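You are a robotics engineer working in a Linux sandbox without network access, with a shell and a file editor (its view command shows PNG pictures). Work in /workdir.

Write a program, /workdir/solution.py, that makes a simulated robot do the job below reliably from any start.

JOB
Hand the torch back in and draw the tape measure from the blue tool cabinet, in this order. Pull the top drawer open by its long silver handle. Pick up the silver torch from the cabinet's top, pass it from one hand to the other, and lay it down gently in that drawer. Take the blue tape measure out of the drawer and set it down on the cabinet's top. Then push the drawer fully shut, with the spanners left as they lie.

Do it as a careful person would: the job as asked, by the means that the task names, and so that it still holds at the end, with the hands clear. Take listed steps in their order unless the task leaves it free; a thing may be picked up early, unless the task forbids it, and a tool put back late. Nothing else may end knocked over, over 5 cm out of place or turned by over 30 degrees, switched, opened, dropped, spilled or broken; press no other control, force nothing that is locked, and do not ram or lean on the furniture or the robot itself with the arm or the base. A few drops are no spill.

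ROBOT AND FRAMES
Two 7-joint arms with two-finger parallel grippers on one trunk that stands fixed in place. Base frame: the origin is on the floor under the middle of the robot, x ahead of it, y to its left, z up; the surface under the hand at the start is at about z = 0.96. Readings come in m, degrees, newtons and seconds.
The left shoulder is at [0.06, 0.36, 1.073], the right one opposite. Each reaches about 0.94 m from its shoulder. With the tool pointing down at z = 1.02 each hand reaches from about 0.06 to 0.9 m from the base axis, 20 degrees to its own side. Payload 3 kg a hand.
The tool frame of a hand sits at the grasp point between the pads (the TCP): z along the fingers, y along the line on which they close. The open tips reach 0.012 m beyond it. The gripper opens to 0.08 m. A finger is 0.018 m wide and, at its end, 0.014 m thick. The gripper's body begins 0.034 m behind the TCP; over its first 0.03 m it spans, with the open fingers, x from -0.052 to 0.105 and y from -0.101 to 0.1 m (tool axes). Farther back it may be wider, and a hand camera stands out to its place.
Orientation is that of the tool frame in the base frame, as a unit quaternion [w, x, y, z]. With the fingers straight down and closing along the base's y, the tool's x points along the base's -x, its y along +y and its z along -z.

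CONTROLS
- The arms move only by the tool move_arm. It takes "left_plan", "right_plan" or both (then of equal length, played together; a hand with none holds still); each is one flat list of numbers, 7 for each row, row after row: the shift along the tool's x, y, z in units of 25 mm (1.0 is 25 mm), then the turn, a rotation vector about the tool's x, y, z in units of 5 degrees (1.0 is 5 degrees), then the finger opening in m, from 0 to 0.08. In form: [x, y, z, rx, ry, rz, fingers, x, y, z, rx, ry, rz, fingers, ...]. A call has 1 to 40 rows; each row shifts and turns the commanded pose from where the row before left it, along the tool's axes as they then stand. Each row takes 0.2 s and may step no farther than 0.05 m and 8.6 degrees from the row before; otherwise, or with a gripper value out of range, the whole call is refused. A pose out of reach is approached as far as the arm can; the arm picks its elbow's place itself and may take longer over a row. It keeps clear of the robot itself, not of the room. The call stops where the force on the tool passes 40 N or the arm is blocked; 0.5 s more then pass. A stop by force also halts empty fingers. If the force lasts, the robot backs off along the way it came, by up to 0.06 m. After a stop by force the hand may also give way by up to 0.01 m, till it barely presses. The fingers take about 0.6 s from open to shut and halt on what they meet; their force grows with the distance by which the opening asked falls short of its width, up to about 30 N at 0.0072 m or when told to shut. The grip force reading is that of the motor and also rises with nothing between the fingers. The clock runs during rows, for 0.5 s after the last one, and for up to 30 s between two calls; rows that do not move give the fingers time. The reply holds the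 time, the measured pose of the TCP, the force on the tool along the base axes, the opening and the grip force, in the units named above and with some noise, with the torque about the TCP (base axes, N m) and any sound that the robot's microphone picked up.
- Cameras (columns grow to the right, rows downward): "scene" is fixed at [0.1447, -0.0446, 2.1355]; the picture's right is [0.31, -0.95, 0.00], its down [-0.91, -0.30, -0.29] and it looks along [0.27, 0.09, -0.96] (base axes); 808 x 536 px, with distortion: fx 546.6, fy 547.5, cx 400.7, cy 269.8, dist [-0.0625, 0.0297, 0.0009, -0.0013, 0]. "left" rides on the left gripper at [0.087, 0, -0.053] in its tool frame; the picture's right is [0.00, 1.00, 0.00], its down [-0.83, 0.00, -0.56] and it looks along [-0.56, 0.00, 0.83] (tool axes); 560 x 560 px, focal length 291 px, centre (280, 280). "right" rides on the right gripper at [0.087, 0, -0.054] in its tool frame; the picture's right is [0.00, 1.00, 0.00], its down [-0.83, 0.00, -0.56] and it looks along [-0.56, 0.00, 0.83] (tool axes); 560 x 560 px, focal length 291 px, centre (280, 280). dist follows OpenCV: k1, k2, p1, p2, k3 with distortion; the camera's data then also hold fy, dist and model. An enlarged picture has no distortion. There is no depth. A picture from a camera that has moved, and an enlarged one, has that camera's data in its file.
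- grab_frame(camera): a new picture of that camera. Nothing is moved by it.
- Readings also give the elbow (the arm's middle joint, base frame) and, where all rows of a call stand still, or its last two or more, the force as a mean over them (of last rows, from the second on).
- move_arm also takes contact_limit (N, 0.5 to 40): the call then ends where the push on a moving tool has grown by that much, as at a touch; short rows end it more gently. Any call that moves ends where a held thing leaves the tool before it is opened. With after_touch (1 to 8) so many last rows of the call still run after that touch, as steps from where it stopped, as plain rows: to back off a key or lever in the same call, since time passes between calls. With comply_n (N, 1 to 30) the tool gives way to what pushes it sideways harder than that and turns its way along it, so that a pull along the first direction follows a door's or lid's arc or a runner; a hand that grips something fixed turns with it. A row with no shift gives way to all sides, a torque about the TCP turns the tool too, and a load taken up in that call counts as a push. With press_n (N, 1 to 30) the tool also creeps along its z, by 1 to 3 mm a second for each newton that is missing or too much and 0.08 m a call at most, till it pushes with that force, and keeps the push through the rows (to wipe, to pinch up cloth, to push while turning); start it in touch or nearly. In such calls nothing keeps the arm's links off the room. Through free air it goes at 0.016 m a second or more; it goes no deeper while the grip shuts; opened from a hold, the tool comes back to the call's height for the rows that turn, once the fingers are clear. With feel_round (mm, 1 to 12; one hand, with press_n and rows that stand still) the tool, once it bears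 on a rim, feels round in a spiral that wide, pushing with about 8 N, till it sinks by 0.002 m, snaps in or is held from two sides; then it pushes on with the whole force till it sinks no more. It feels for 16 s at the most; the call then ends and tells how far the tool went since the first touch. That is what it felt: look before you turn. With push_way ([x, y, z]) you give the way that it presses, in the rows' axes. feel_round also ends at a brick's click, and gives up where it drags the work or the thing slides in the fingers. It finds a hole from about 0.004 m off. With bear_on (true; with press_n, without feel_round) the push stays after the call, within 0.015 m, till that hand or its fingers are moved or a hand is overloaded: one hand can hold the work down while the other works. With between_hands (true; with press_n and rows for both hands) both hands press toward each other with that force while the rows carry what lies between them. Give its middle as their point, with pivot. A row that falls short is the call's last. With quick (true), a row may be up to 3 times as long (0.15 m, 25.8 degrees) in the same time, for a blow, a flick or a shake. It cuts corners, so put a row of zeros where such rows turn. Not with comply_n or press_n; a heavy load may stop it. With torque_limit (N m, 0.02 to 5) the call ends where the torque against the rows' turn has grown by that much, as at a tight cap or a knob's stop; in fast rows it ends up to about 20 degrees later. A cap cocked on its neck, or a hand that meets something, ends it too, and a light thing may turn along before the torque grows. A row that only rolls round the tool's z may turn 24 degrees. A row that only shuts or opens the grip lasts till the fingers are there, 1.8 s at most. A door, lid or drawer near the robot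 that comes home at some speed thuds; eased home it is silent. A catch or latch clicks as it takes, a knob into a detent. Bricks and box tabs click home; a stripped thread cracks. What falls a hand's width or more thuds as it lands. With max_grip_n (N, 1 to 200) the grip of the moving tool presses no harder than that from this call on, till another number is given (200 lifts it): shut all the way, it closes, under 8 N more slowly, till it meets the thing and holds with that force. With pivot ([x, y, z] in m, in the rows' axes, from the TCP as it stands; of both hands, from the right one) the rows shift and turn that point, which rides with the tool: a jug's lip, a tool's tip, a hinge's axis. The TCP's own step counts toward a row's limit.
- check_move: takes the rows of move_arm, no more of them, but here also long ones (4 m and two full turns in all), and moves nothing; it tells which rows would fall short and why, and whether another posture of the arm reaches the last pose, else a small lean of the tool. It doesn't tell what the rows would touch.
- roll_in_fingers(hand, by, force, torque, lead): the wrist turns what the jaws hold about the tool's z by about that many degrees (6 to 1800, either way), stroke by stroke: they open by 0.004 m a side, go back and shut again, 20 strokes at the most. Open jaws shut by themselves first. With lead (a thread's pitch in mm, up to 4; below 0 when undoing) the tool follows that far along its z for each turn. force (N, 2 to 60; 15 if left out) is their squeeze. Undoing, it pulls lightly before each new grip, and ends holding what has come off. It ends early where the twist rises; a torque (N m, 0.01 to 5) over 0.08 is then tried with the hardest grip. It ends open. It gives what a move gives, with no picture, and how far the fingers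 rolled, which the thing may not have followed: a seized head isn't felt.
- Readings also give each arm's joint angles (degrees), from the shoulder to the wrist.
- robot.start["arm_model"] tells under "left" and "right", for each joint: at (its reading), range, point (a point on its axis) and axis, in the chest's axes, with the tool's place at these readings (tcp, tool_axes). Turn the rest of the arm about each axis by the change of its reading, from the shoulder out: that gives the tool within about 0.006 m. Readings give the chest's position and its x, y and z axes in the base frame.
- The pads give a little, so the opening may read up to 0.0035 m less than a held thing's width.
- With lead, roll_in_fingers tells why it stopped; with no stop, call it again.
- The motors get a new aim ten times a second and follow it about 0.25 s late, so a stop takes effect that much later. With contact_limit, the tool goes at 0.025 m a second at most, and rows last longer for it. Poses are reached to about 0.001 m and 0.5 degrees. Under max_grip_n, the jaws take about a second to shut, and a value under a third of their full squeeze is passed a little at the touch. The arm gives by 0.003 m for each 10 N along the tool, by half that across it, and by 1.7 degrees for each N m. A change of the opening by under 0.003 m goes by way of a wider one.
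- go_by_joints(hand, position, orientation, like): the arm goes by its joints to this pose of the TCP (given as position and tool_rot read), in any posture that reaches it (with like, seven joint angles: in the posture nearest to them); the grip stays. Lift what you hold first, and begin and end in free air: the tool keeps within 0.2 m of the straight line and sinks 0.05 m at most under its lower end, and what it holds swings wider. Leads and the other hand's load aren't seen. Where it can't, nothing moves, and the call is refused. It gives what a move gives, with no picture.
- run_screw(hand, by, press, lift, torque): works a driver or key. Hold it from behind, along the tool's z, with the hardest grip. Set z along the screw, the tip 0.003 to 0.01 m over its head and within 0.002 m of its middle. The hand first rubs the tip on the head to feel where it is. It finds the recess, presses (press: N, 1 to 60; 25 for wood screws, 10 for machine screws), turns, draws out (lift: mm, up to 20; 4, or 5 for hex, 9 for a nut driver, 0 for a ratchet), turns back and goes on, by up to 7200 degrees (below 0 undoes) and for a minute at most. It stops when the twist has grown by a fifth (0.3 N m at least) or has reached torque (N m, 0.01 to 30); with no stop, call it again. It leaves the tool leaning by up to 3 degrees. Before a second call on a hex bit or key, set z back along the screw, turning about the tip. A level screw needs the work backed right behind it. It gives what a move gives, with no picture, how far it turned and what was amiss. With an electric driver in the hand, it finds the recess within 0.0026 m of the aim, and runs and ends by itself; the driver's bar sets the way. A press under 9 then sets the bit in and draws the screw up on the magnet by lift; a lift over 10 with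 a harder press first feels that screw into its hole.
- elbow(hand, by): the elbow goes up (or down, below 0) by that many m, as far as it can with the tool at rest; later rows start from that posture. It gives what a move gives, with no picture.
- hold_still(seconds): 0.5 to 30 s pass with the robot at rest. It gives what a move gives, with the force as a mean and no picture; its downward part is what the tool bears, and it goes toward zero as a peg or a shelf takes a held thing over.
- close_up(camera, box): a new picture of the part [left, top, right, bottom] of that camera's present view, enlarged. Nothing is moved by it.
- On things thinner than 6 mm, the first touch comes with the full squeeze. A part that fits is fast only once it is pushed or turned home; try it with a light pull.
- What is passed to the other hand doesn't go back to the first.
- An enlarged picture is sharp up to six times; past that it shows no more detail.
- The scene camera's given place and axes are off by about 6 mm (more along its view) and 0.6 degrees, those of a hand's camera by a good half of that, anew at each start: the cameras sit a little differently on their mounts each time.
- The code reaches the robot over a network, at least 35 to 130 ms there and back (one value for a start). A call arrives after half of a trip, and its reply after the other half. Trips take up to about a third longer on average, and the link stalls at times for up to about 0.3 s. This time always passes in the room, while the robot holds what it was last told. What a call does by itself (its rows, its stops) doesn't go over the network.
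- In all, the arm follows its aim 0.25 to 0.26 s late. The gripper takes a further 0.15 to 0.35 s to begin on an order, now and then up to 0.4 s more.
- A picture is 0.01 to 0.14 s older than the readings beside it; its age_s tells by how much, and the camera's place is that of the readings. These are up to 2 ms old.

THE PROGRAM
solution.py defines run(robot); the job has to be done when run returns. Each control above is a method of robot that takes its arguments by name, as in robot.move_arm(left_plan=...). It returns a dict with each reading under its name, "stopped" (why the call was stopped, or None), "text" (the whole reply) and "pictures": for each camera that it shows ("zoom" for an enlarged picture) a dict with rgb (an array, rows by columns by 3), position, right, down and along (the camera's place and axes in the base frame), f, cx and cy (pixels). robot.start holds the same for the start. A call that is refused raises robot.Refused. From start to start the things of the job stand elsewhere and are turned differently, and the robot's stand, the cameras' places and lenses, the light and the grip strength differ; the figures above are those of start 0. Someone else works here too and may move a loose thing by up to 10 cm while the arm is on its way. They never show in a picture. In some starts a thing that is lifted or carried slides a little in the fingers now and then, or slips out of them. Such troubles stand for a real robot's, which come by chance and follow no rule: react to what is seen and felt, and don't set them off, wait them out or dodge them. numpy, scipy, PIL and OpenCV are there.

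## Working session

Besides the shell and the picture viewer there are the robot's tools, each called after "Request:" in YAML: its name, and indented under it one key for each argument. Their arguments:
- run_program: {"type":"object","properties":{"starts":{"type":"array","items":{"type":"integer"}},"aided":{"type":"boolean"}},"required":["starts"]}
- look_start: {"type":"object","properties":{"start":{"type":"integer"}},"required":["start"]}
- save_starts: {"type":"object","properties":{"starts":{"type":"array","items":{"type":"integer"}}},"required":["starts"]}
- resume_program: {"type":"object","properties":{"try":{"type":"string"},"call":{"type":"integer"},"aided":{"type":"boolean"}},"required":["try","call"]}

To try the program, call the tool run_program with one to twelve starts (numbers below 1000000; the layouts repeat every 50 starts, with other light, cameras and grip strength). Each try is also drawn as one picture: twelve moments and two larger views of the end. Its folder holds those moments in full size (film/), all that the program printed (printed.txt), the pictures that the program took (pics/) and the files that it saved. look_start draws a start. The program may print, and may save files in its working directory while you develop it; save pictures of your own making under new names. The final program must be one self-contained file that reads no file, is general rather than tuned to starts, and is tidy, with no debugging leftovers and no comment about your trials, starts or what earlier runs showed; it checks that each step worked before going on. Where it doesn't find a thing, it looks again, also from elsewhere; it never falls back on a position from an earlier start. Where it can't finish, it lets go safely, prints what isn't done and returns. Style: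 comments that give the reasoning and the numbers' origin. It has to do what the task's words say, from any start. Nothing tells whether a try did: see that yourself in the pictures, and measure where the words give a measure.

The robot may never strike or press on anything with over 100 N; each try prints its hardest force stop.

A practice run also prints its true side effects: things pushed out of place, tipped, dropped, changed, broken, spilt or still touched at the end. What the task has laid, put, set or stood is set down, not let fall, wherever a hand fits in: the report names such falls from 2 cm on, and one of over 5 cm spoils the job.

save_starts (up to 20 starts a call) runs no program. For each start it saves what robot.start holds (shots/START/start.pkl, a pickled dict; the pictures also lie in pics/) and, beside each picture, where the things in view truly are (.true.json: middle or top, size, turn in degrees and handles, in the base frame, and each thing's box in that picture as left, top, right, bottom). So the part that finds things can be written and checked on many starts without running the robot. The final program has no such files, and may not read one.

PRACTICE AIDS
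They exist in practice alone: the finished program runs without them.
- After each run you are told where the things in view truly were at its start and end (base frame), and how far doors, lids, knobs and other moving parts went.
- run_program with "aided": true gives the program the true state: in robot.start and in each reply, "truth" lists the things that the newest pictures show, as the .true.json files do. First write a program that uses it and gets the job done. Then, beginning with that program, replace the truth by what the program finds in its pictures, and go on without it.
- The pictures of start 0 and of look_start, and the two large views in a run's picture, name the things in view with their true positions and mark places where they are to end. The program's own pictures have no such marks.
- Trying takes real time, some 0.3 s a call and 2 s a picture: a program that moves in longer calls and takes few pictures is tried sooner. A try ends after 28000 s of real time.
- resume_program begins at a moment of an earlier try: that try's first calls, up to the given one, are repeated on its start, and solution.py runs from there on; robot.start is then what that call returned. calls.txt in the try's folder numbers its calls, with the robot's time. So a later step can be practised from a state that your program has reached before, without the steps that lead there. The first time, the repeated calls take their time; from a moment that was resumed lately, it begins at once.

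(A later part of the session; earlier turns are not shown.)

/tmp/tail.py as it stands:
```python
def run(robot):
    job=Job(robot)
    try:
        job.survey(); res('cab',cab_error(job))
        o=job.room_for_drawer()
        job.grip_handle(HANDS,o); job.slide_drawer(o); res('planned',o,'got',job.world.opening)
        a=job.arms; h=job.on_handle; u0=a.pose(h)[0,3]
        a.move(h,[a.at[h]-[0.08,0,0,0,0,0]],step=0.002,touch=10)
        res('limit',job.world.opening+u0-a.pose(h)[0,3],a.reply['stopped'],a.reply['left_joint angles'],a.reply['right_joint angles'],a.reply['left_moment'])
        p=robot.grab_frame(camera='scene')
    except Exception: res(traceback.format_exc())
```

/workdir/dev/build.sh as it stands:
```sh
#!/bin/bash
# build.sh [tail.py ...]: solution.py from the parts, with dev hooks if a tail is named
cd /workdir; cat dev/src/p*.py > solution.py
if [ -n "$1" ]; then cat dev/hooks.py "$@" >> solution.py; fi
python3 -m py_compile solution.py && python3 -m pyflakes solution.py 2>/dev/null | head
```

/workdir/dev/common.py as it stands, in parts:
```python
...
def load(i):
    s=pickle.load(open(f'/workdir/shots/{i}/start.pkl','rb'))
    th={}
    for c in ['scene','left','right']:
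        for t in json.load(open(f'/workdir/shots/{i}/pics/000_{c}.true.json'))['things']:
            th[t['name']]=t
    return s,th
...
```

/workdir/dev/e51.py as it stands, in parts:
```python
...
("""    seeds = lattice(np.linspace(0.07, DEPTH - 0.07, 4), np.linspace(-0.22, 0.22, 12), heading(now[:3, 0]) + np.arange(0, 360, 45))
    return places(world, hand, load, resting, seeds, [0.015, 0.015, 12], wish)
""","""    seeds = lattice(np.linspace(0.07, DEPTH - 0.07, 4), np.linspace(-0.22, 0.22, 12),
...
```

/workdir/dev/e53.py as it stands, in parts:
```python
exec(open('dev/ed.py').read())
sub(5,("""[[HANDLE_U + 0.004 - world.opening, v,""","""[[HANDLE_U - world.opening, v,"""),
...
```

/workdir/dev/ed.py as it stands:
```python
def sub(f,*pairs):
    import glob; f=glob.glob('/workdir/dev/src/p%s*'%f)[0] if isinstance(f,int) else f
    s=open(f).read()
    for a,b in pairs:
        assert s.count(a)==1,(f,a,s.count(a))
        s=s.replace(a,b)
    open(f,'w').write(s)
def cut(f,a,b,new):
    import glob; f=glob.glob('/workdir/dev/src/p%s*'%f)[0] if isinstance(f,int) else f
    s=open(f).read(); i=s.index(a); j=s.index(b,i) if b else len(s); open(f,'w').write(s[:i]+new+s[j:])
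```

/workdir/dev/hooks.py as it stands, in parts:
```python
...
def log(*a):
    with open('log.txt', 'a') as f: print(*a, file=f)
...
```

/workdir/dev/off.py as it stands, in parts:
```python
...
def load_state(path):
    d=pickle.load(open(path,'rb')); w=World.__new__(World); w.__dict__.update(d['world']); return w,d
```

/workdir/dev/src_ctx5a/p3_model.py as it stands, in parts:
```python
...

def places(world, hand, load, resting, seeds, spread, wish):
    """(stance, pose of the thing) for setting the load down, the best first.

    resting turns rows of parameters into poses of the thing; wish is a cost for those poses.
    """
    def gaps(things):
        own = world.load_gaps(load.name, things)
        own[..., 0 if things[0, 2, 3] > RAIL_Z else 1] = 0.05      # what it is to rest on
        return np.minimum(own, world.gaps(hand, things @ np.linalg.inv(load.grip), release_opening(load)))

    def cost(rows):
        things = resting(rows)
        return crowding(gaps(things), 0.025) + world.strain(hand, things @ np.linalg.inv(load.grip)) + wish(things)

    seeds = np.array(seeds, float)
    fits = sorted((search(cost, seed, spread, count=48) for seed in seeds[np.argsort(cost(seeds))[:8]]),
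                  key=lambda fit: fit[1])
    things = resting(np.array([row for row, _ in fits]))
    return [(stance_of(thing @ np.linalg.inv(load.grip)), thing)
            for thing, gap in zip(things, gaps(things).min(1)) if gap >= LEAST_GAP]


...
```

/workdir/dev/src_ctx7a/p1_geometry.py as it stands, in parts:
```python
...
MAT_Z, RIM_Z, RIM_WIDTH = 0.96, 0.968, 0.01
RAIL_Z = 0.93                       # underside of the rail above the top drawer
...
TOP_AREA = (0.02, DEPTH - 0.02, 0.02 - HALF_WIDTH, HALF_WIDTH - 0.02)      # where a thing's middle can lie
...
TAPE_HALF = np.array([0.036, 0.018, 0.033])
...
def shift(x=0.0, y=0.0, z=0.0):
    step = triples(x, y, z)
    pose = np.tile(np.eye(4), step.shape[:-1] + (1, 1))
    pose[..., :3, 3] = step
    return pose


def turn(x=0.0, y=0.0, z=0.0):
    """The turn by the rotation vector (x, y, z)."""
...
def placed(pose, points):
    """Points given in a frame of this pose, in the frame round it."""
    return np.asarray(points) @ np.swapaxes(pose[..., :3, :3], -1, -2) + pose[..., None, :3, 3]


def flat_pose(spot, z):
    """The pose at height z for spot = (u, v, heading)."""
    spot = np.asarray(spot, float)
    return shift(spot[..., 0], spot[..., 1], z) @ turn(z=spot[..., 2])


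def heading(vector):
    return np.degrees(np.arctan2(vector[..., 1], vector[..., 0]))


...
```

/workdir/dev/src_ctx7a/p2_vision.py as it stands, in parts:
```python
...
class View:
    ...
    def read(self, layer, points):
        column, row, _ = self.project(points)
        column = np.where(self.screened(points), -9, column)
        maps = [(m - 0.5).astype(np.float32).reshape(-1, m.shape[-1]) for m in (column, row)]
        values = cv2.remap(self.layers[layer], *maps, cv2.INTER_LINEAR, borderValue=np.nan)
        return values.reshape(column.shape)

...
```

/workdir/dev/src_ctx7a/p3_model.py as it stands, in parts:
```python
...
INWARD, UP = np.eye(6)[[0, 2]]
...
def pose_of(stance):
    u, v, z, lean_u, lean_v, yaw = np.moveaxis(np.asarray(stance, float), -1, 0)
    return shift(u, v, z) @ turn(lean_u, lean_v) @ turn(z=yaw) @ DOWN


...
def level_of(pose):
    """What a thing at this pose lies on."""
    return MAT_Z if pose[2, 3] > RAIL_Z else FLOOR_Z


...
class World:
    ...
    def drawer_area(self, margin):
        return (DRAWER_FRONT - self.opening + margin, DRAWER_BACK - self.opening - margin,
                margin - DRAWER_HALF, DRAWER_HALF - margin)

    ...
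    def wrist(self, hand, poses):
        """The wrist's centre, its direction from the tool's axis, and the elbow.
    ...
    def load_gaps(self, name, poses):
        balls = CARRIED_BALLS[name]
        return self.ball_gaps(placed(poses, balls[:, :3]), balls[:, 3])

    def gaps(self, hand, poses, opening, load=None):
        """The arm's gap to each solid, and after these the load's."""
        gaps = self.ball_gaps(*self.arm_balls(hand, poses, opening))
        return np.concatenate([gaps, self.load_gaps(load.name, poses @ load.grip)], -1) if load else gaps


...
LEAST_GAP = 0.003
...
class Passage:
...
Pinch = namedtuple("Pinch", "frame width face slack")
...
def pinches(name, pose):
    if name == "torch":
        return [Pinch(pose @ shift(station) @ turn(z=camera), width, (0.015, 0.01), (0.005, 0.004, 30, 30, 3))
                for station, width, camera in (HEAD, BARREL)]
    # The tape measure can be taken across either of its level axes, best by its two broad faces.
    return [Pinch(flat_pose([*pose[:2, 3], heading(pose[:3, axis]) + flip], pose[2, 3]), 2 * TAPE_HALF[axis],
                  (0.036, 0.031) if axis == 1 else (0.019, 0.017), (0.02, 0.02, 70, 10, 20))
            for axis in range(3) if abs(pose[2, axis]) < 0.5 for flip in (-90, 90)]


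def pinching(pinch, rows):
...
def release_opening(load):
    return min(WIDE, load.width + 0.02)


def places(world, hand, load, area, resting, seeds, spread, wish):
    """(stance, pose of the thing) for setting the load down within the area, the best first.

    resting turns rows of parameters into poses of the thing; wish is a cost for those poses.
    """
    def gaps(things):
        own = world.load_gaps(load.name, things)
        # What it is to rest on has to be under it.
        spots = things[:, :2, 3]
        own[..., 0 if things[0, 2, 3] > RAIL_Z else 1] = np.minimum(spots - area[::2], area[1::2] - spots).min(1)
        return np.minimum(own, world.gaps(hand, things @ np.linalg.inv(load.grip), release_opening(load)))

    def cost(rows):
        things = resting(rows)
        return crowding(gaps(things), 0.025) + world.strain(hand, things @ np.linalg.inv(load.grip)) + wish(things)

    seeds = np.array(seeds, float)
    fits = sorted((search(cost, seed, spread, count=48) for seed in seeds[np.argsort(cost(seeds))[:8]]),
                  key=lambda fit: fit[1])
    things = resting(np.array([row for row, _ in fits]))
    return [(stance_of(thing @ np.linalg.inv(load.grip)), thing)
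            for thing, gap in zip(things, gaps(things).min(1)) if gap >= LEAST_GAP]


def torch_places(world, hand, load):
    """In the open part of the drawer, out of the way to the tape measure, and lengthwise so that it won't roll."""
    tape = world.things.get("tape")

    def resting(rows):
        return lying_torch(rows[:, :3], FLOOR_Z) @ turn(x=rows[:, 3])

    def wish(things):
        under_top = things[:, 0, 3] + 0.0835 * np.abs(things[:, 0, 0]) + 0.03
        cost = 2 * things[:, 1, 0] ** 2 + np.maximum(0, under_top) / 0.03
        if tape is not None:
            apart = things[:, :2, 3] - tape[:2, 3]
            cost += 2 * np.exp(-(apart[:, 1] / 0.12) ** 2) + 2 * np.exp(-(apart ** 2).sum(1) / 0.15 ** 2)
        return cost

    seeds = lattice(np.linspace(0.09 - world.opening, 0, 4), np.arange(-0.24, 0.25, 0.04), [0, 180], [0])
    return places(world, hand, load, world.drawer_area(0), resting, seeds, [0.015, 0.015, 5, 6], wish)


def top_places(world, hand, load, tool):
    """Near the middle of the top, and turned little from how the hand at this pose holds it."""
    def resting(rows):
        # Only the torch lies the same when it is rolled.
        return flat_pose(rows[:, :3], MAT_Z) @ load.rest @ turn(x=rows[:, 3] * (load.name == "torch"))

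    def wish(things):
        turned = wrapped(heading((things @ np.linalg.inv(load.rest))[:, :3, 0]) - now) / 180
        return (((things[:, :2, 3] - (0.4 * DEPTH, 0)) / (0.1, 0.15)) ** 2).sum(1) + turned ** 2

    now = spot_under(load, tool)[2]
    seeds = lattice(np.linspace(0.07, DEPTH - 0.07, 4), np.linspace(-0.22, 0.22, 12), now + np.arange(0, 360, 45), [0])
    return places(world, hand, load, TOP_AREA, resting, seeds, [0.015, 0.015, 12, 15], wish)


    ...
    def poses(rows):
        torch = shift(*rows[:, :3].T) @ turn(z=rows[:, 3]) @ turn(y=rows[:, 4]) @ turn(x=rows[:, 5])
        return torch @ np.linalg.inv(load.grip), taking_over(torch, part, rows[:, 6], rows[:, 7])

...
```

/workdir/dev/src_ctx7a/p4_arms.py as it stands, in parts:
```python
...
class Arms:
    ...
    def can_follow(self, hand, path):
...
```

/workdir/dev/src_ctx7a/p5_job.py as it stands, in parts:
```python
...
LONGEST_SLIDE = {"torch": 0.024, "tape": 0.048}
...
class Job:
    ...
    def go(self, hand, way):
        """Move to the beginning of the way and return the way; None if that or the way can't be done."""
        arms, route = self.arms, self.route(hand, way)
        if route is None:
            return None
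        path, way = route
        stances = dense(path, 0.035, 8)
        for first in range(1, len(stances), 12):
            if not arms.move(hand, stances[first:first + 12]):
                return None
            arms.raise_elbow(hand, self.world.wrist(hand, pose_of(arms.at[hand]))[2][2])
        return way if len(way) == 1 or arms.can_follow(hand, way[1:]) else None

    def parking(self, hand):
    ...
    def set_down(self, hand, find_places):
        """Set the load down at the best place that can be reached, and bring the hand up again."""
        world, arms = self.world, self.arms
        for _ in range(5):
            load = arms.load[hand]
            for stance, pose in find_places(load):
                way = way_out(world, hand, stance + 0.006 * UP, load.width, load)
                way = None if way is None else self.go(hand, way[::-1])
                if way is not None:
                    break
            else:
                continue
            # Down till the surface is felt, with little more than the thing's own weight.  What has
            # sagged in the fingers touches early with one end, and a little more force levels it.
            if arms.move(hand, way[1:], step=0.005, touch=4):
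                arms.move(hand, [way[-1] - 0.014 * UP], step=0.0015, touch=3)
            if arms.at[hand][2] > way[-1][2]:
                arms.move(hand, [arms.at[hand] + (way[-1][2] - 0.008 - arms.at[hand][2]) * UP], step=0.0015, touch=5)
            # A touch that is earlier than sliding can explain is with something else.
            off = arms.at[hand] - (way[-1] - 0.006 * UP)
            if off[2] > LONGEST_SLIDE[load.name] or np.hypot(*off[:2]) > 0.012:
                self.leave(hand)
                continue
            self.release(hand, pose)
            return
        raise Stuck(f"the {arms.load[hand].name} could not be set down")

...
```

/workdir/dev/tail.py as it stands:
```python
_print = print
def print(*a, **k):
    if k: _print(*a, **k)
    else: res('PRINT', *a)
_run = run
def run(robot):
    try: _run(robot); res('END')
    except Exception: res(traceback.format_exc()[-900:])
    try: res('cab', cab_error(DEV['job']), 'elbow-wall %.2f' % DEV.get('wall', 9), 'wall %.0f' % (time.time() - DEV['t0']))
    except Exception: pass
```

```bash
cd /workdir; sed -n 185,262p runs/046_start47446/log.txt | sed 's/ \+/ /g' | cut -c1-170 | grep -v "view v\|>> look_again\|inhand"; cat dev/off.py | head -50
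```

```text
 note tape q0.75
>> reach_for ['tape', ('right', 'left')] wall 208
#140 t272 R n12 [-0.155 -0.433 1.213] [ 0. -10. -13.] w0.0797 F [0.6, -1.1, 0.3] q [ 118 53 -153 139 28 84 -32] 
#141 t274 R n6 [-0.185 -0.564 1.3 ] [ -0. -0. -20.] w0.0797 F [0.6, 0.4, 0.9] q [ 93 37 -150 113 18 99 -39] 
#142 t279 R go_by [-0.185 -0.564 1.3 ] [ 0. -0. -19.] w0.0797 F [0.3, 0.6, 0.2] q [-30 -30 -6 114 -3 95 -17] 
#144 t282 L n12 [-0.126 0.348 1.221] [-13. -17. -55.] w0.0722 F [-0.1, 0.2, -0.5] q [ 14 -49 -8 144 5 66 -49] 
#145 t286 L n12 [-0.099 0.084 1.138] [ -28. -35. -126.] w0.0722 F [-0.1, 0.4, -0.2] q [ 39 -27 0 155 -2 8 -84] 
#146 t288 L n12 [-0.075 -0.158 1.06 ] [-42. -52. 169.] w0.0722 F [0.7, -0.3, 0.2] q [ -64 -41 109 127 -13 -28 -101] 
#147 t290 L elbow [-0.075 -0.157 1.06 ] [-42. -52. 169.] w0.0722 F [0.0, -0.1, 0.1] q [ -81 -27 138 126 23 -30 -147] SHORT 
 #148 check l row 2: joint 6 at its end (1 is at the shoulder); short by 0.034 m and 0.0 degrees; another posture of the arm reaches the last pose)
#150 t295 L n12 [-0.098 0.084 1.137] [ -29. -35. -126.] w0.0722 F [0.6, -0.9, -0.1] q [ 36 -27 5 155 8 7 -92] 
#151 t298 L n12 [-0.126 0.348 1.221] [-14. -17. -54.] w0.0722 F [-0.9, 0.6, -0.5] q [ 8 -48 -4 144 9 66 -52] 
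#152 t301 L n12 [-0.153 0.593 1.3 ] [ 0. -0. 10.] w0.0722 F [-0.4, -0.2, -0.5] q [-17 -30 -10 114 -5 95 -15] 
#154 t305 R n12 [-0.147 -0.432 1.215] [-16. -14. 45.] w0.0718 F [-0.5, -0.2, 0.2] q [-12 -50 0 146 -14 67 -53] 
#155 t308 R n12 [-0.106 -0.286 1.125] [-33. -30. 115.] w0.0718 F [-0.7, -0.1, -1.0] q [ 2 -45 16 159 -38 50 -78] 
#156 t310 R n10 [-0.075 -0.177 1.058] [-46. -42. 168.] w0.0718 F [0.1, 0.7, -1.1] q [ 1 -22 38 150 -61 60 -92] 
<< grasp right cost 8.59 [ 0.016 -0.218 0.892 -46.526 -54.764 151.52 ] open 0.072 w 0.036 firm False
<< now [ 0.03 -0.239 0.885 -59.664] true [ 0.031 -0.239 0.886 -55.99 1. ]
#159 t315 R n21 [-0.074 -0.177 0.957] [-46. -42. 168.] w0.0718 F [-0.4, 0.7, 0.4] q [ -3 -4 42 150 -74 64 -73] T6 
<< now [ 0.03 -0.239 0.885 -59.664] true [ 0.031 -0.239 0.886 -55.99 1. ]
#161 t319 R n14 [-0.023 -0.18 0.911] [-47. -42. 168.] w0.0718 F [0.1, -0.6, 0.1] q [ -3 13 39 142 -86 70 -68] T6 
<< now [ 0.03 -0.239 0.885 -59.664] true [ 0.031 -0.239 0.886 -55.99 1. ]
#163 t323 R n15 [ 0.015 -0.217 0.892] [-46. -55. 152.] w0.0718 F [-0.2, -0.7, -0.4] q [ -6 19 35 142 -106 75 -38] T6 stopped in row 15 (right hand): the force on the tool
#164 t325 R n3 [ 0.013 -0.217 0.893] [-47. -55. 152.] w0.0339 F [-4.7, -1.1, 1.1] q [ -6 19 35 142 -106 75 -38] 
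#165 t326 R n3 [ 0.013 -0.217 0.893] [-47. -55. 152.] w0.0339 F [-4.8, -1.9, 0.9] q [ -6 19 35 142 -106 75 -38] 
#166 t328 R n17 [ 0.013 -0.216 0.893] [-47. -54. 152.] w0.0331 F [-3.9, 1.4, 0.5] q [ -5 19 35 142 -106 75 -39] T8 stopped in row 3 (right hand): the force on the tool ch
#167 t330 R n3 [ 0.013 -0.216 0.893] [-47. -54. 152.] w0.0540 F [0.4, -0.8, 0.3] q [ -5 19 35 142 -105 75 -39] 
>> leave ['right'] wall 237
#168 t335 R n22 [-0.05 -0.194 1.061] [-45. -47. 160.] w0.0540 F [0.9, 1.8, 0.1] q [ -1 -21 35 151 -70 55 -79] 
<< now [ 0.032 -0.232 0.885 -37.272] true [ 0.03 -0.24 0.886 -44.99 1. ]
>> reach_for ['tape', ('right', 'left')] wall 240
#171 t341 R n12 [-0.096 -0.323 1.142] [-29. -31. 99.] w0.0800 F [0.0, 0.3, 0.2] q [ 1 -47 8 159 -38 45 -68] 
#172 t344 R n12 [-0.146 -0.465 1.232] [-12. -13. 32.] w0.0800 F [0.1, -0.3, -0.4] q [-12 -46 -5 140 -12 70 -45] 
#173 t347 R n10 [-0.182 -0.569 1.299] [ 1. 0. -19.] w0.0800 F [-0.9, 0.0, -1.4] q [-26 -29 -10 113 -4 96 -16] 
#175 t350 L n12 [-0.118 0.335 1.221] [-13. -17. -53.] w0.0722 F [-0.7, -0.2, 0.1] q [ 9 -47 -3 144 9 65 -49] 
#176 t353 L n12 [-0.081 0.057 1.137] [ -27. -36. -122.] w0.0722 F [0.2, 0.2, -0.1] q [ 31 -21 10 150 1 6 -81] 
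#177 t356 L n12 [-0.048 -0.2 1.057] [-40. -53. 174.] w0.0722 F [0.0, -0.1, 0.1] q [-70 -49 109 114 -27 -23 -78] 
#178 t358 L elbow [-0.047 -0.199 1.058] [-40. -53. 174.] w0.0722 F [0.3, 0.1, 0.5] q [ -83 -36 138 114 27 -23 -143] SHORT 
<< grasp left cost 3.87 [ 0.014 -0.219 0.89 -33.822 -57.363 158.815] open 0.072 w 0.036 firm True
<< now [ 0.032 -0.232 0.885 -37.272] true [ 0.03 -0.24 0.886 -44.99 1. ]
#181 t364 L n23 [-0.048 -0.2 0.946] [-40. -53. 174.] w0.0722 F [-0.4, -0.1, -0.7] q [ -85 -51 137 113 17 -31 -123] T6 
<< now [ 0.032 -0.232 0.885 -37.272] true [ 0.03 -0.24 0.886 -44.99 1. ]
#183 t366 L n11 [-0.025 -0.202 0.931] [-40. -53. 175.] w0.0722 F [-0.5, -0.4, 0.4] q [ -88 -55 138 109 15 -32 -120] T6 stopped in row 8 (left hand): the arm was blocked (
#184 t370 L n15 [-0.043 -0.203 1.057] [-40. -53. 174.] w0.0722 F [-1.0, 0.1, 0.5] q [ -78 -40 127 115 11 -21 -123] 
>> look_for ['tape', 'right'] wall 254
#186 t373 L n12 [-0.077 0.052 1.137] [ -27. -35. -122.] w0.0722 F [0.3, -0.5, 0.0] q [ -8 -30 52 144 57 17 -123] 
#187 t376 L n12 [-0.116 0.333 1.221] [-13. -17. -53.] w0.0722 F [-0.4, 0.2, -0.1] q [-30 -52 23 141 35 76 -71] 
#188 t378 L n12 [-0.149 0.591 1.302] [-0. 0. 11.] w0.0722 F [-0.2, 0.9, -0.3] q [-60 -31 20 113 10 97 -31] 
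#190 t382 R n12 [-0.034 -0.247 1.32 ] [ 5. -2. -4.] w0.0800 F [0.7, -0.1, -0.2] q [-11 -18 14 101 10 94 8] 
#191 t384 R n10 [0.088 0.017 1.336] [ 9. -3. 8.] w0.0800 F [0.5, 0.5, -0.8] q [ 14 29 29 42 -9 104 28] 
#194 t387 R n8 [ 0.09 -0.14 1.335] [ 6. -3. 6.] w0.0800 F [0.3, 0.4, -0.5] q [-4 10 24 68 1 97 14] 
 find_tape [ 0.116 -0.155 0.978 -74.794] q-0.03 true [ 0.036 -0.24 0.886 -44.99 1. ] 5.5s
#197 t396 R n12 [-0.168 0.054 1.23 ] [-1. -1. -1.] w0.0800 F [0.0, -0.6, 1.0] q [ 3 -18 41 109 10 84 43] 
#198 t397 R n4 [-0.24 0.107 1.203] [-4. -1. -3.] w0.0800 F [-0.4, 0.6, 0.3] q [ 6 -18 48 111 10 84 55] 
 find_tape [ 0.061 -0.206 0.87 -71.943] q0.24 true [ 0.036 -0.24 0.886 -44.99 1. ] 3.1s
#201 t403 R n10 [-0.238 -0.114 1.2 ] [ 4. -1. 4.] w0.0800 F [1.6, -0.1, -1.0] q [ 13 -49 18 140 17 85 20] 
 find_tape [ 0.034 -0.237 0.885 -44.696] q0.23 true [ 0.036 -0.24 0.886 -44.99 1. ] 5.3s
#204 t411 R n10 [-0.087 -0.15 1.02 ] [ 0. -30. 0.] w0.0800 F [-0.1, 0.2, -0.6] q [ -4 -30 34 164 7 14 24] 
 find_tape [ 0.036 -0.24 0.885 -46.956] q0.36 true [ 0.036 -0.24 0.886 -44.99 1. ] 8.3s
#207 t422 R n12 [-0.09 0.149 1.023] [ 0. -30. 0.] w0.0800 F [-1.4, 0.0, -0.2] q [-54 -25 105 124 -1 31 57] 
import sys,time,pickle,glob,os; sys.path.insert(0,'/workdir/dev')
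exec(''.join(open(f).read() for f in sorted(glob.glob('/workdir/dev/src/p*.py'))))
np.set_printoptions(precision=3,suppress=True,linewidth=200)
def loadv(f,frame=None):
    d=pickle.load(open(f,'rb')); v=View(d['picture'],d['frame'] if frame is None else frame,d['mount']); v.screens=d['screens']
    m=np.unpackbits(d['blank'])[:v.layers['light'].size].reshape(v.layers['light'].shape)>0
    for l in v.layers.values(): l[m]=np.nan
    v.d=d; return v
def tr(v,name):
    return [t for t in (v.d['truth'] or []) if t['name']==name]
def true_frame(v):
    t=tr(v,'tool cabinet top')[0]; return np.linalg.inv(flat_pose([*t['top'][:2],t['yaw']+90],0)@shift(-0.23))
def draw(v,P,col=(255,0,0),im=None,k=1,r=1):
    if im is None:
        im=v.lens['rgb'].copy(); im[np.isnan(v.layers['light'])]//=2
        if k!=1: im=cv2.resize(im,None,fx=k,fy=k,interpolation=cv2.INTER_CUBIC)
    c,rw,_=v.project(np.asarray(P).reshape(-1,3))
    for a,b in zip(c,rw): cv2.circle(im,(int(a*k),int(b*k)),r,col,-1)
    return im
def show(ims,cols,g=0.8,size=None):
    if size: ims=[cv2.resize(i,(size,size),interpolation=cv2.INTER_AREA) for i in ims]
    ims=list(ims)
    while len(ims)%cols: ims.append(ims[0]*0)
    im=np.vstack([np.hstack(ims[k:k+cols]) for k in range(0,len(ims),cols)]); cv2.imwrite('/workdir/dev/sheet.png',(255*(im[...,::-1]/255)**g).astype('uint8'))
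def load_state(path):
    d=pickle.load(open(path,'rb')); w=World.__new__(World); w.__dict__.update(d['world']); return w,d
```

```bash
cd /workdir; cat > dev/t_elb.py <<'EOF'
exec(open('dev/off.py').read())
import re
def fk(model,q):
    T=np.eye(4); pts=[]
    for p,a,at,qq in zip(model['point'],model['axis'],model['at'],q):
        pts.append(placed(T,[p])[0])
        T=T@shift(*p)@turn(*(np.array(a)*(qq-at)))@shift(*-np.array(p))
    return np.array(pts),T
for run,calls in (('046_start47446',(146,147,177,178,181,183)),('044_start285',(96,97,98,99,100,101,102,103,104))):
    w,d=load_state('runs/%s/state_draw_tape.pkl'%run); st=d['start']; F=d['arms']['from_base']@shift(*st['chest position'])
    print(run,'open',w.opening)
    for l in open('runs/%s/log.txt'%run):
        m=re.match(r'#(\d+) t\d+ ([LR]) (\S+) \[(.*?)\] \[(.*?)\].* q \[(.*?)\]',l)
        if m and int(m[1]) in calls:
            h={'L':'left','R':'right'}[m[2]]; s=np.array((m[4]+' '+m[5]).split(),float); q=np.array(m[6].split(),float)
            pts,T=fk(st['arm_model'][h],q); P=placed(F,pts)
            c,o,e=w.wrist(h,pose_of(s))
            print(m[1],h,m[3],'elbow real',P[3],'model',e,'wrist',P[4],c)
EOF
OMP_NUM_THREADS=1 python3 dev/t_elb.py
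```

```text
046_start47446 open 0.35589997618896546
146 left n12 elbow real [-0.508  0.158  1.294] model [-0.382  0.281  1.363] wrist [-0.196  0.029  1.093] [-0.162  0.009  1.184]
147 left elbow elbow real [-0.455  0.193  1.327] model [-0.382  0.281  1.363] wrist [-0.244 -0.008  1.064] [-0.162  0.009  1.184]
177 left n12 elbow real [-0.493  0.13   1.26 ] model [-0.36   0.249  1.34 ] wrist [-0.159 -0.014  1.113] [-0.141 -0.024  1.163]
178 left elbow elbow real [-0.453  0.157  1.293] model [-0.36  0.25  1.34] wrist [-0.22  -0.057  1.059] [-0.14  -0.023  1.164]
181 left n23 elbow real [-0.447  0.11   1.225] model [-0.337  0.212  1.303] wrist [-0.196 -0.033  0.959] [-0.141 -0.049  1.084]
183 left n11 elbow real [-0.434  0.101  1.204] model [-0.323  0.205  1.287] wrist [-0.177 -0.035  0.94 ] [-0.119 -0.052  1.07 ]
044_start285 open 0.3295995651428996
96 left n12 elbow real [-0.573  0.164  1.3  ] model [-0.492  0.382  1.393] wrist [-0.228  0.23   1.125] [-0.197  0.226  1.186]
97 left elbow elbow real [-0.508  0.24   1.371] model [-0.492  0.381  1.393] wrist [-0.266  0.152  1.075] [-0.196  0.226  1.186]
100 left n12 elbow real [-0.66   0.24   1.277] model [-0.64   0.405  1.318] wrist [-0.27   0.253  1.233] [-0.268  0.316  1.23 ]
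101 left elbow elbow real [-0.648  0.358  1.317] model [-0.64   0.405  1.318] wrist [-0.27   0.294  1.228] [-0.268  0.316  1.23 ]
102 left n12 elbow real [-0.614  0.274  1.332] model [-0.617  0.287  1.334] wrist [-0.246  0.401  1.388] [-0.248  0.411  1.388]
103 left n12 elbow real [-0.487  0.283  1.388] model [-0.498  0.3    1.389] wrist [-0.193  0.513  1.509] [-0.196  0.523  1.506]
```

```bash
cd /workdir; cat > dev/t_elb.py <<'EOF'
exec(open('dev/off.py').read())
import re
def fk(model,q):
    T=np.eye(4); pts=[]
    for p,a,at,qq in zip(model['point'],model['axis'],model['at'],q):
        pts.append(placed(T,[p])[0])
        T=T@shift(*p)@turn(*(np.array(a)*(qq-at)))@shift(*-np.array(p))
    return np.array(pts),T
rows=[]
for run in sorted(glob.glob('runs/04[0-6]_*')):
    if not os.path.exists(run+'/state_hand_in_torch.pkl'): continue
    w,d=load_state(run+'/state_hand_in_torch.pkl'); st=d['start']; F=d['arms']['from_base']@shift(*st['chest position'])
    for l in open(run+'/log.txt'):
        m=re.match(r'#(\d+) t\d+ ([LR]) (\S+) \[(.*?)\] \[(.*?)\].* q \[(.*?)\] (T\d+)?',l)
        if m and m[7] in ('T6','T4','T3','T5'):
            h={'L':'left','R':'right'}[m[2]]; s=np.array((m[4]+' '+m[5]).split(),float); q=np.array(m[6].split(),float)
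            pts,T=fk(st['arm_model'][h],q); P=placed(F,pts)
            c,o,e=w.wrist(h,pose_of(s))
            rows.append((np.linalg.norm(P[4]-c),run[5:],m[1],h,q[5],P[4][2]-c[2],P[3][2]-e[2],P[4][2]))
print(len(rows), np.percentile([r[0] for r in rows],[50,90,99]), st['arm_model']['left']['range'])
seen=set()
for r in sorted(rows,reverse=True):
    if r[1] in seen: continue
    seen.add(r[1]); print('%.3f %s #%s %s q6 %.0f dz %.3f elbow dz %.3f z %.3f'%r)
    if len(seen)>14: break
print(sorted(r[4] for r in rows)[:30])
EOF
OMP_NUM_THREADS=1 python3 dev/t_elb.py
```

```text
992 [0.008 0.023 0.046] [[-164.0, 164.0], [-99.0, 99.0], [-164.0, 164.0], [6.0, 174.0], [-164.0, 164.0], [-33.0, 179.0], [-209.0, 119.0]]
0.144 046_start47446 #183 left q6 -32 dz -0.131 elbow dz -0.083 z 0.940
0.106 044_start269 #114 left q6 18 dz 0.076 elbow dz -0.015 z 1.132
0.056 044_start262 #81 right q6 45 dz -0.005 elbow dz -0.051 z 1.073
0.050 041_start231 #109 right q6 35 dz -0.004 elbow dz -0.036 z 1.073
0.047 040_start213 #89 right q6 10 dz -0.014 elbow dz 0.001 z 1.138
0.046 041_start224 #152 left q6 0 dz -0.023 elbow dz -0.024 z 1.040
0.046 040_start258 #87 right q6 41 dz -0.004 elbow dz -0.030 z 1.079
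0.044 042_start233 #93 right q6 10 dz 0.015 elbow dz -0.003 z 1.075
0.042 046_start80558 #83 right q6 36 dz -0.002 elbow dz -0.023 z 1.076
0.040 043_start257 #90 left q6 30 dz -0.013 elbow dz -0.030 z 1.106
0.038 041_start220 #69 right q6 11 dz 0.018 elbow dz -0.003 z 1.144
0.037 041_start223 #93 left q6 45 dz 0.001 elbow dz -0.026 z 1.133
0.035 045_start7410 #150 left q6 52 dz -0.006 elbow dz -0.033 z 1.105
0.035 043_start256 #131 right q6 24 dz 0.025 elbow dz -0.002 z 1.082
0.035 045_start10984 #179 right q6 20 dz 0.019 elbow dz -0.006 z 1.129
[np.float64(-32.0), np.float64(-31.0), np.float64(0.0), np.float64(0.0), np.float64(4.0), np.float64(4.0), np.float64(9.0), np.float64(10.0), np.float64(10.0), np.float64(10.0), np.float64(10.0), np.float64(10.0), np.float64(11.0), np.float64(11.0), np.float64(11.0), np.float64(11.0), np.float64(12.0), np.float64(12.0), np.float64(12.0), np.float64(13.0), np.float64(13.0), np.float64(14.0), np.float64(14.0), np.float64(15.0), np.float64(15.0), np.float64(16.0), np.float64(16.0), np.float64(16.0), np.float64(18.0), np.float64(18.0)]
```

```bash
cd /workdir; cp -r dev/src dev/src_ctx8_in; cat > /tmp/e.py <<'EOF'
exec(open('dev/ed.py').read())
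sub(5,('''        return way if len(way) == 1 or arms.can_follow(hand, way[1:]) else None
''','''        # With the sixth joint bent past straight, the wrist hangs lower than the model has it.
        as_modelled = arms.reply[hand + "_joint angles"][5] > -10
        return way if len(way) == 1 or as_modelled and arms.can_follow(hand, way[1:]) else None
'''),
('''            # A touch that is earlier than sliding can explain is with something else.
            off = arms.at[hand] - (way[-1] - 0.006 * UP)
            if off[2] > LONGEST_SLIDE[load.name] or np.hypot(*off[:2]) > 0.012:
''','''            # On a slanting way an early touch is also short of the place.  It may be with something
            # else if it is earlier than sliding can explain, or well short and not in the clear.
            off = arms.at[hand] - (way[-1] - 0.006 * UP)
            pose = shift(*off[:2]) @ pose
            astray = np.hypot(*off[:2]) > 0.012 and world.resting_gaps(load.name, pose[None]).min() < LEAST_GAP
            if off[2] > LONGEST_SLIDE[load.name] or astray:
'''))
sub(3,('''    def gaps(self, hand, poses, opening, load=None):
''','''    def resting_gaps(self, name, poses):
        """The same for a thing at rest; for what it rests on, how far inside the edges its middle is."""
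        gaps, spots = self.load_gaps(name, poses), poses[:, :2, 3]
        index, area = (0, TOP_AREA) if level_of(poses[0]) == MAT_Z else (1, self.drawer_area(0))
        gaps[:, index] = np.minimum(spots - area[::2], area[1::2] - spots).min(1)
        return gaps

    def gaps(self, hand, poses, opening, load=None):
'''),
('''def places(world, hand, load, area, resting, seeds, spread, wish):
    """(stance, pose of the thing) for setting the load down within the area, the best first.
''','''def places(world, hand, load, resting, seeds, spread, wish):
    """(stance, pose of the thing) for setting the load down, the best first.
'''),
('''        own = world.load_gaps(load.name, things)
        # What it is to rest on has to be under it.
        spots = things[:, :2, 3]
        own[..., 0 if things[0, 2, 3] > RAIL_Z else 1] = np.minimum(spots - area[::2], area[1::2] - spots).min(1)
        return np.minimum(own, world.gaps(hand, things @ np.linalg.inv(load.grip), release_opening(load)))
''','''        return np.minimum(world.resting_gaps(load.name, things),
                          world.gaps(hand, things @ np.linalg.inv(load.grip), release_opening(load)))
'''),
('places(world, hand, load, world.drawer_area(0), resting,','places(world, hand, load, resting,'),
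('places(world, hand, load, TOP_AREA, resting,','places(world, hand, load, resting,'),
('''    # The tape measure can be taken across either of its level axes, best by its two broad faces.
    return [Pinch(flat_pose([*pose[:2, 3], heading(pose[:3, axis]) + flip], pose[2, 3]), 2 * TAPE_HALF[axis],
                  (0.036, 0.031) if axis == 1 else (0.019, 0.017), (0.02, 0.02, 70, 10, 20))
''','''    # The tape measure can be taken across either of its level axes, best by its two broad faces.
    # Its narrow sides slope above the middle, where the pads would squeeze it out.
    broad, narrow = ((0.036, 0.031), (0.02, 0.02, 70, 10, 20)), ((0.019, 0.017), (0.02, 0.008, 70, 10, 20))
    return [Pinch(flat_pose([*pose[:2, 3], heading(pose[:3, axis]) + flip], pose[2, 3]), 2 * TAPE_HALF[axis],
                  *(broad if axis == 1 else narrow))
'''))
EOF
python3 /tmp/e.py; awk 'length>120' dev/src/*.py; dev/build.sh dev/tail.py; sed -n 150,184p runs/046_start47446/log.txt | sed 's/ \+/ /g' | cut -c1-170 | grep -v "view v\|>> look_again" | head -5; grep -n "<< grasp" runs/046_start47446/log.txt | sed 's/ \+/ /g'
```

```text
#110 t198 R n7 [-0.017 -0.232 0.896] [ -1. -27. 177.] w0.0801 F [-0.2, -0.8, -1.1] q [ 34 5 -32 149 -74 0 -100] T6 
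#111 t200 R n3 [-0.017 -0.232 0.9 ] [ -1. -27. 177.] w0.0680 F [0.2, 0.5, 12.4] q [ 34 4 -33 149 -76 0 -99] 
#112 t202 R n3 [-0.017 -0.232 0.9 ] [ -1. -27. 177.] w0.0680 F [-0.5, 0.6, 12.2] q [ 34 4 -33 149 -76 0 -99] 
>> leave ['right'] wall 162
#113 t203 R n2 [-0.016 -0.233 0.901] [ -1. -27. 177.] w0.0184 F [0.9, -0.9, 0.9] q [ 34 4 -32 150 -72 0 -104] stopped in row 2 (right hand): the held thing left the tool;
47:<< grasp left cost 0.20 [ 0.091 0.301 0.986 3.742 -1.725 -68.899] open 0.080 w 0.044 firm True
81:<< grasp left cost 0.01 [ 0.086 0.213 0.986 1.837 1.667 -47.771] open 0.080 w 0.044 firm True
138:<< grasp right cost 2.42 [ -0.016 -0.232 0.897 -1.336 -26.601 177.2 ] open 0.080 w 0.072 firm True
201:<< grasp right cost 8.59 [ 0.016 -0.218 0.892 -46.526 -54.764 151.52 ] open 0.072 w 0.036 firm False
232:<< grasp left cost 3.87 [ 0.014 -0.219 0.89 -33.822 -57.363 158.815] open 0.072 w 0.036 firm True
274:<< grasp right cost 4.90 [ 0.019 -0.224 0.892 -36.177 -59.974 159.058] open 0.072 w 0.036 firm True
```

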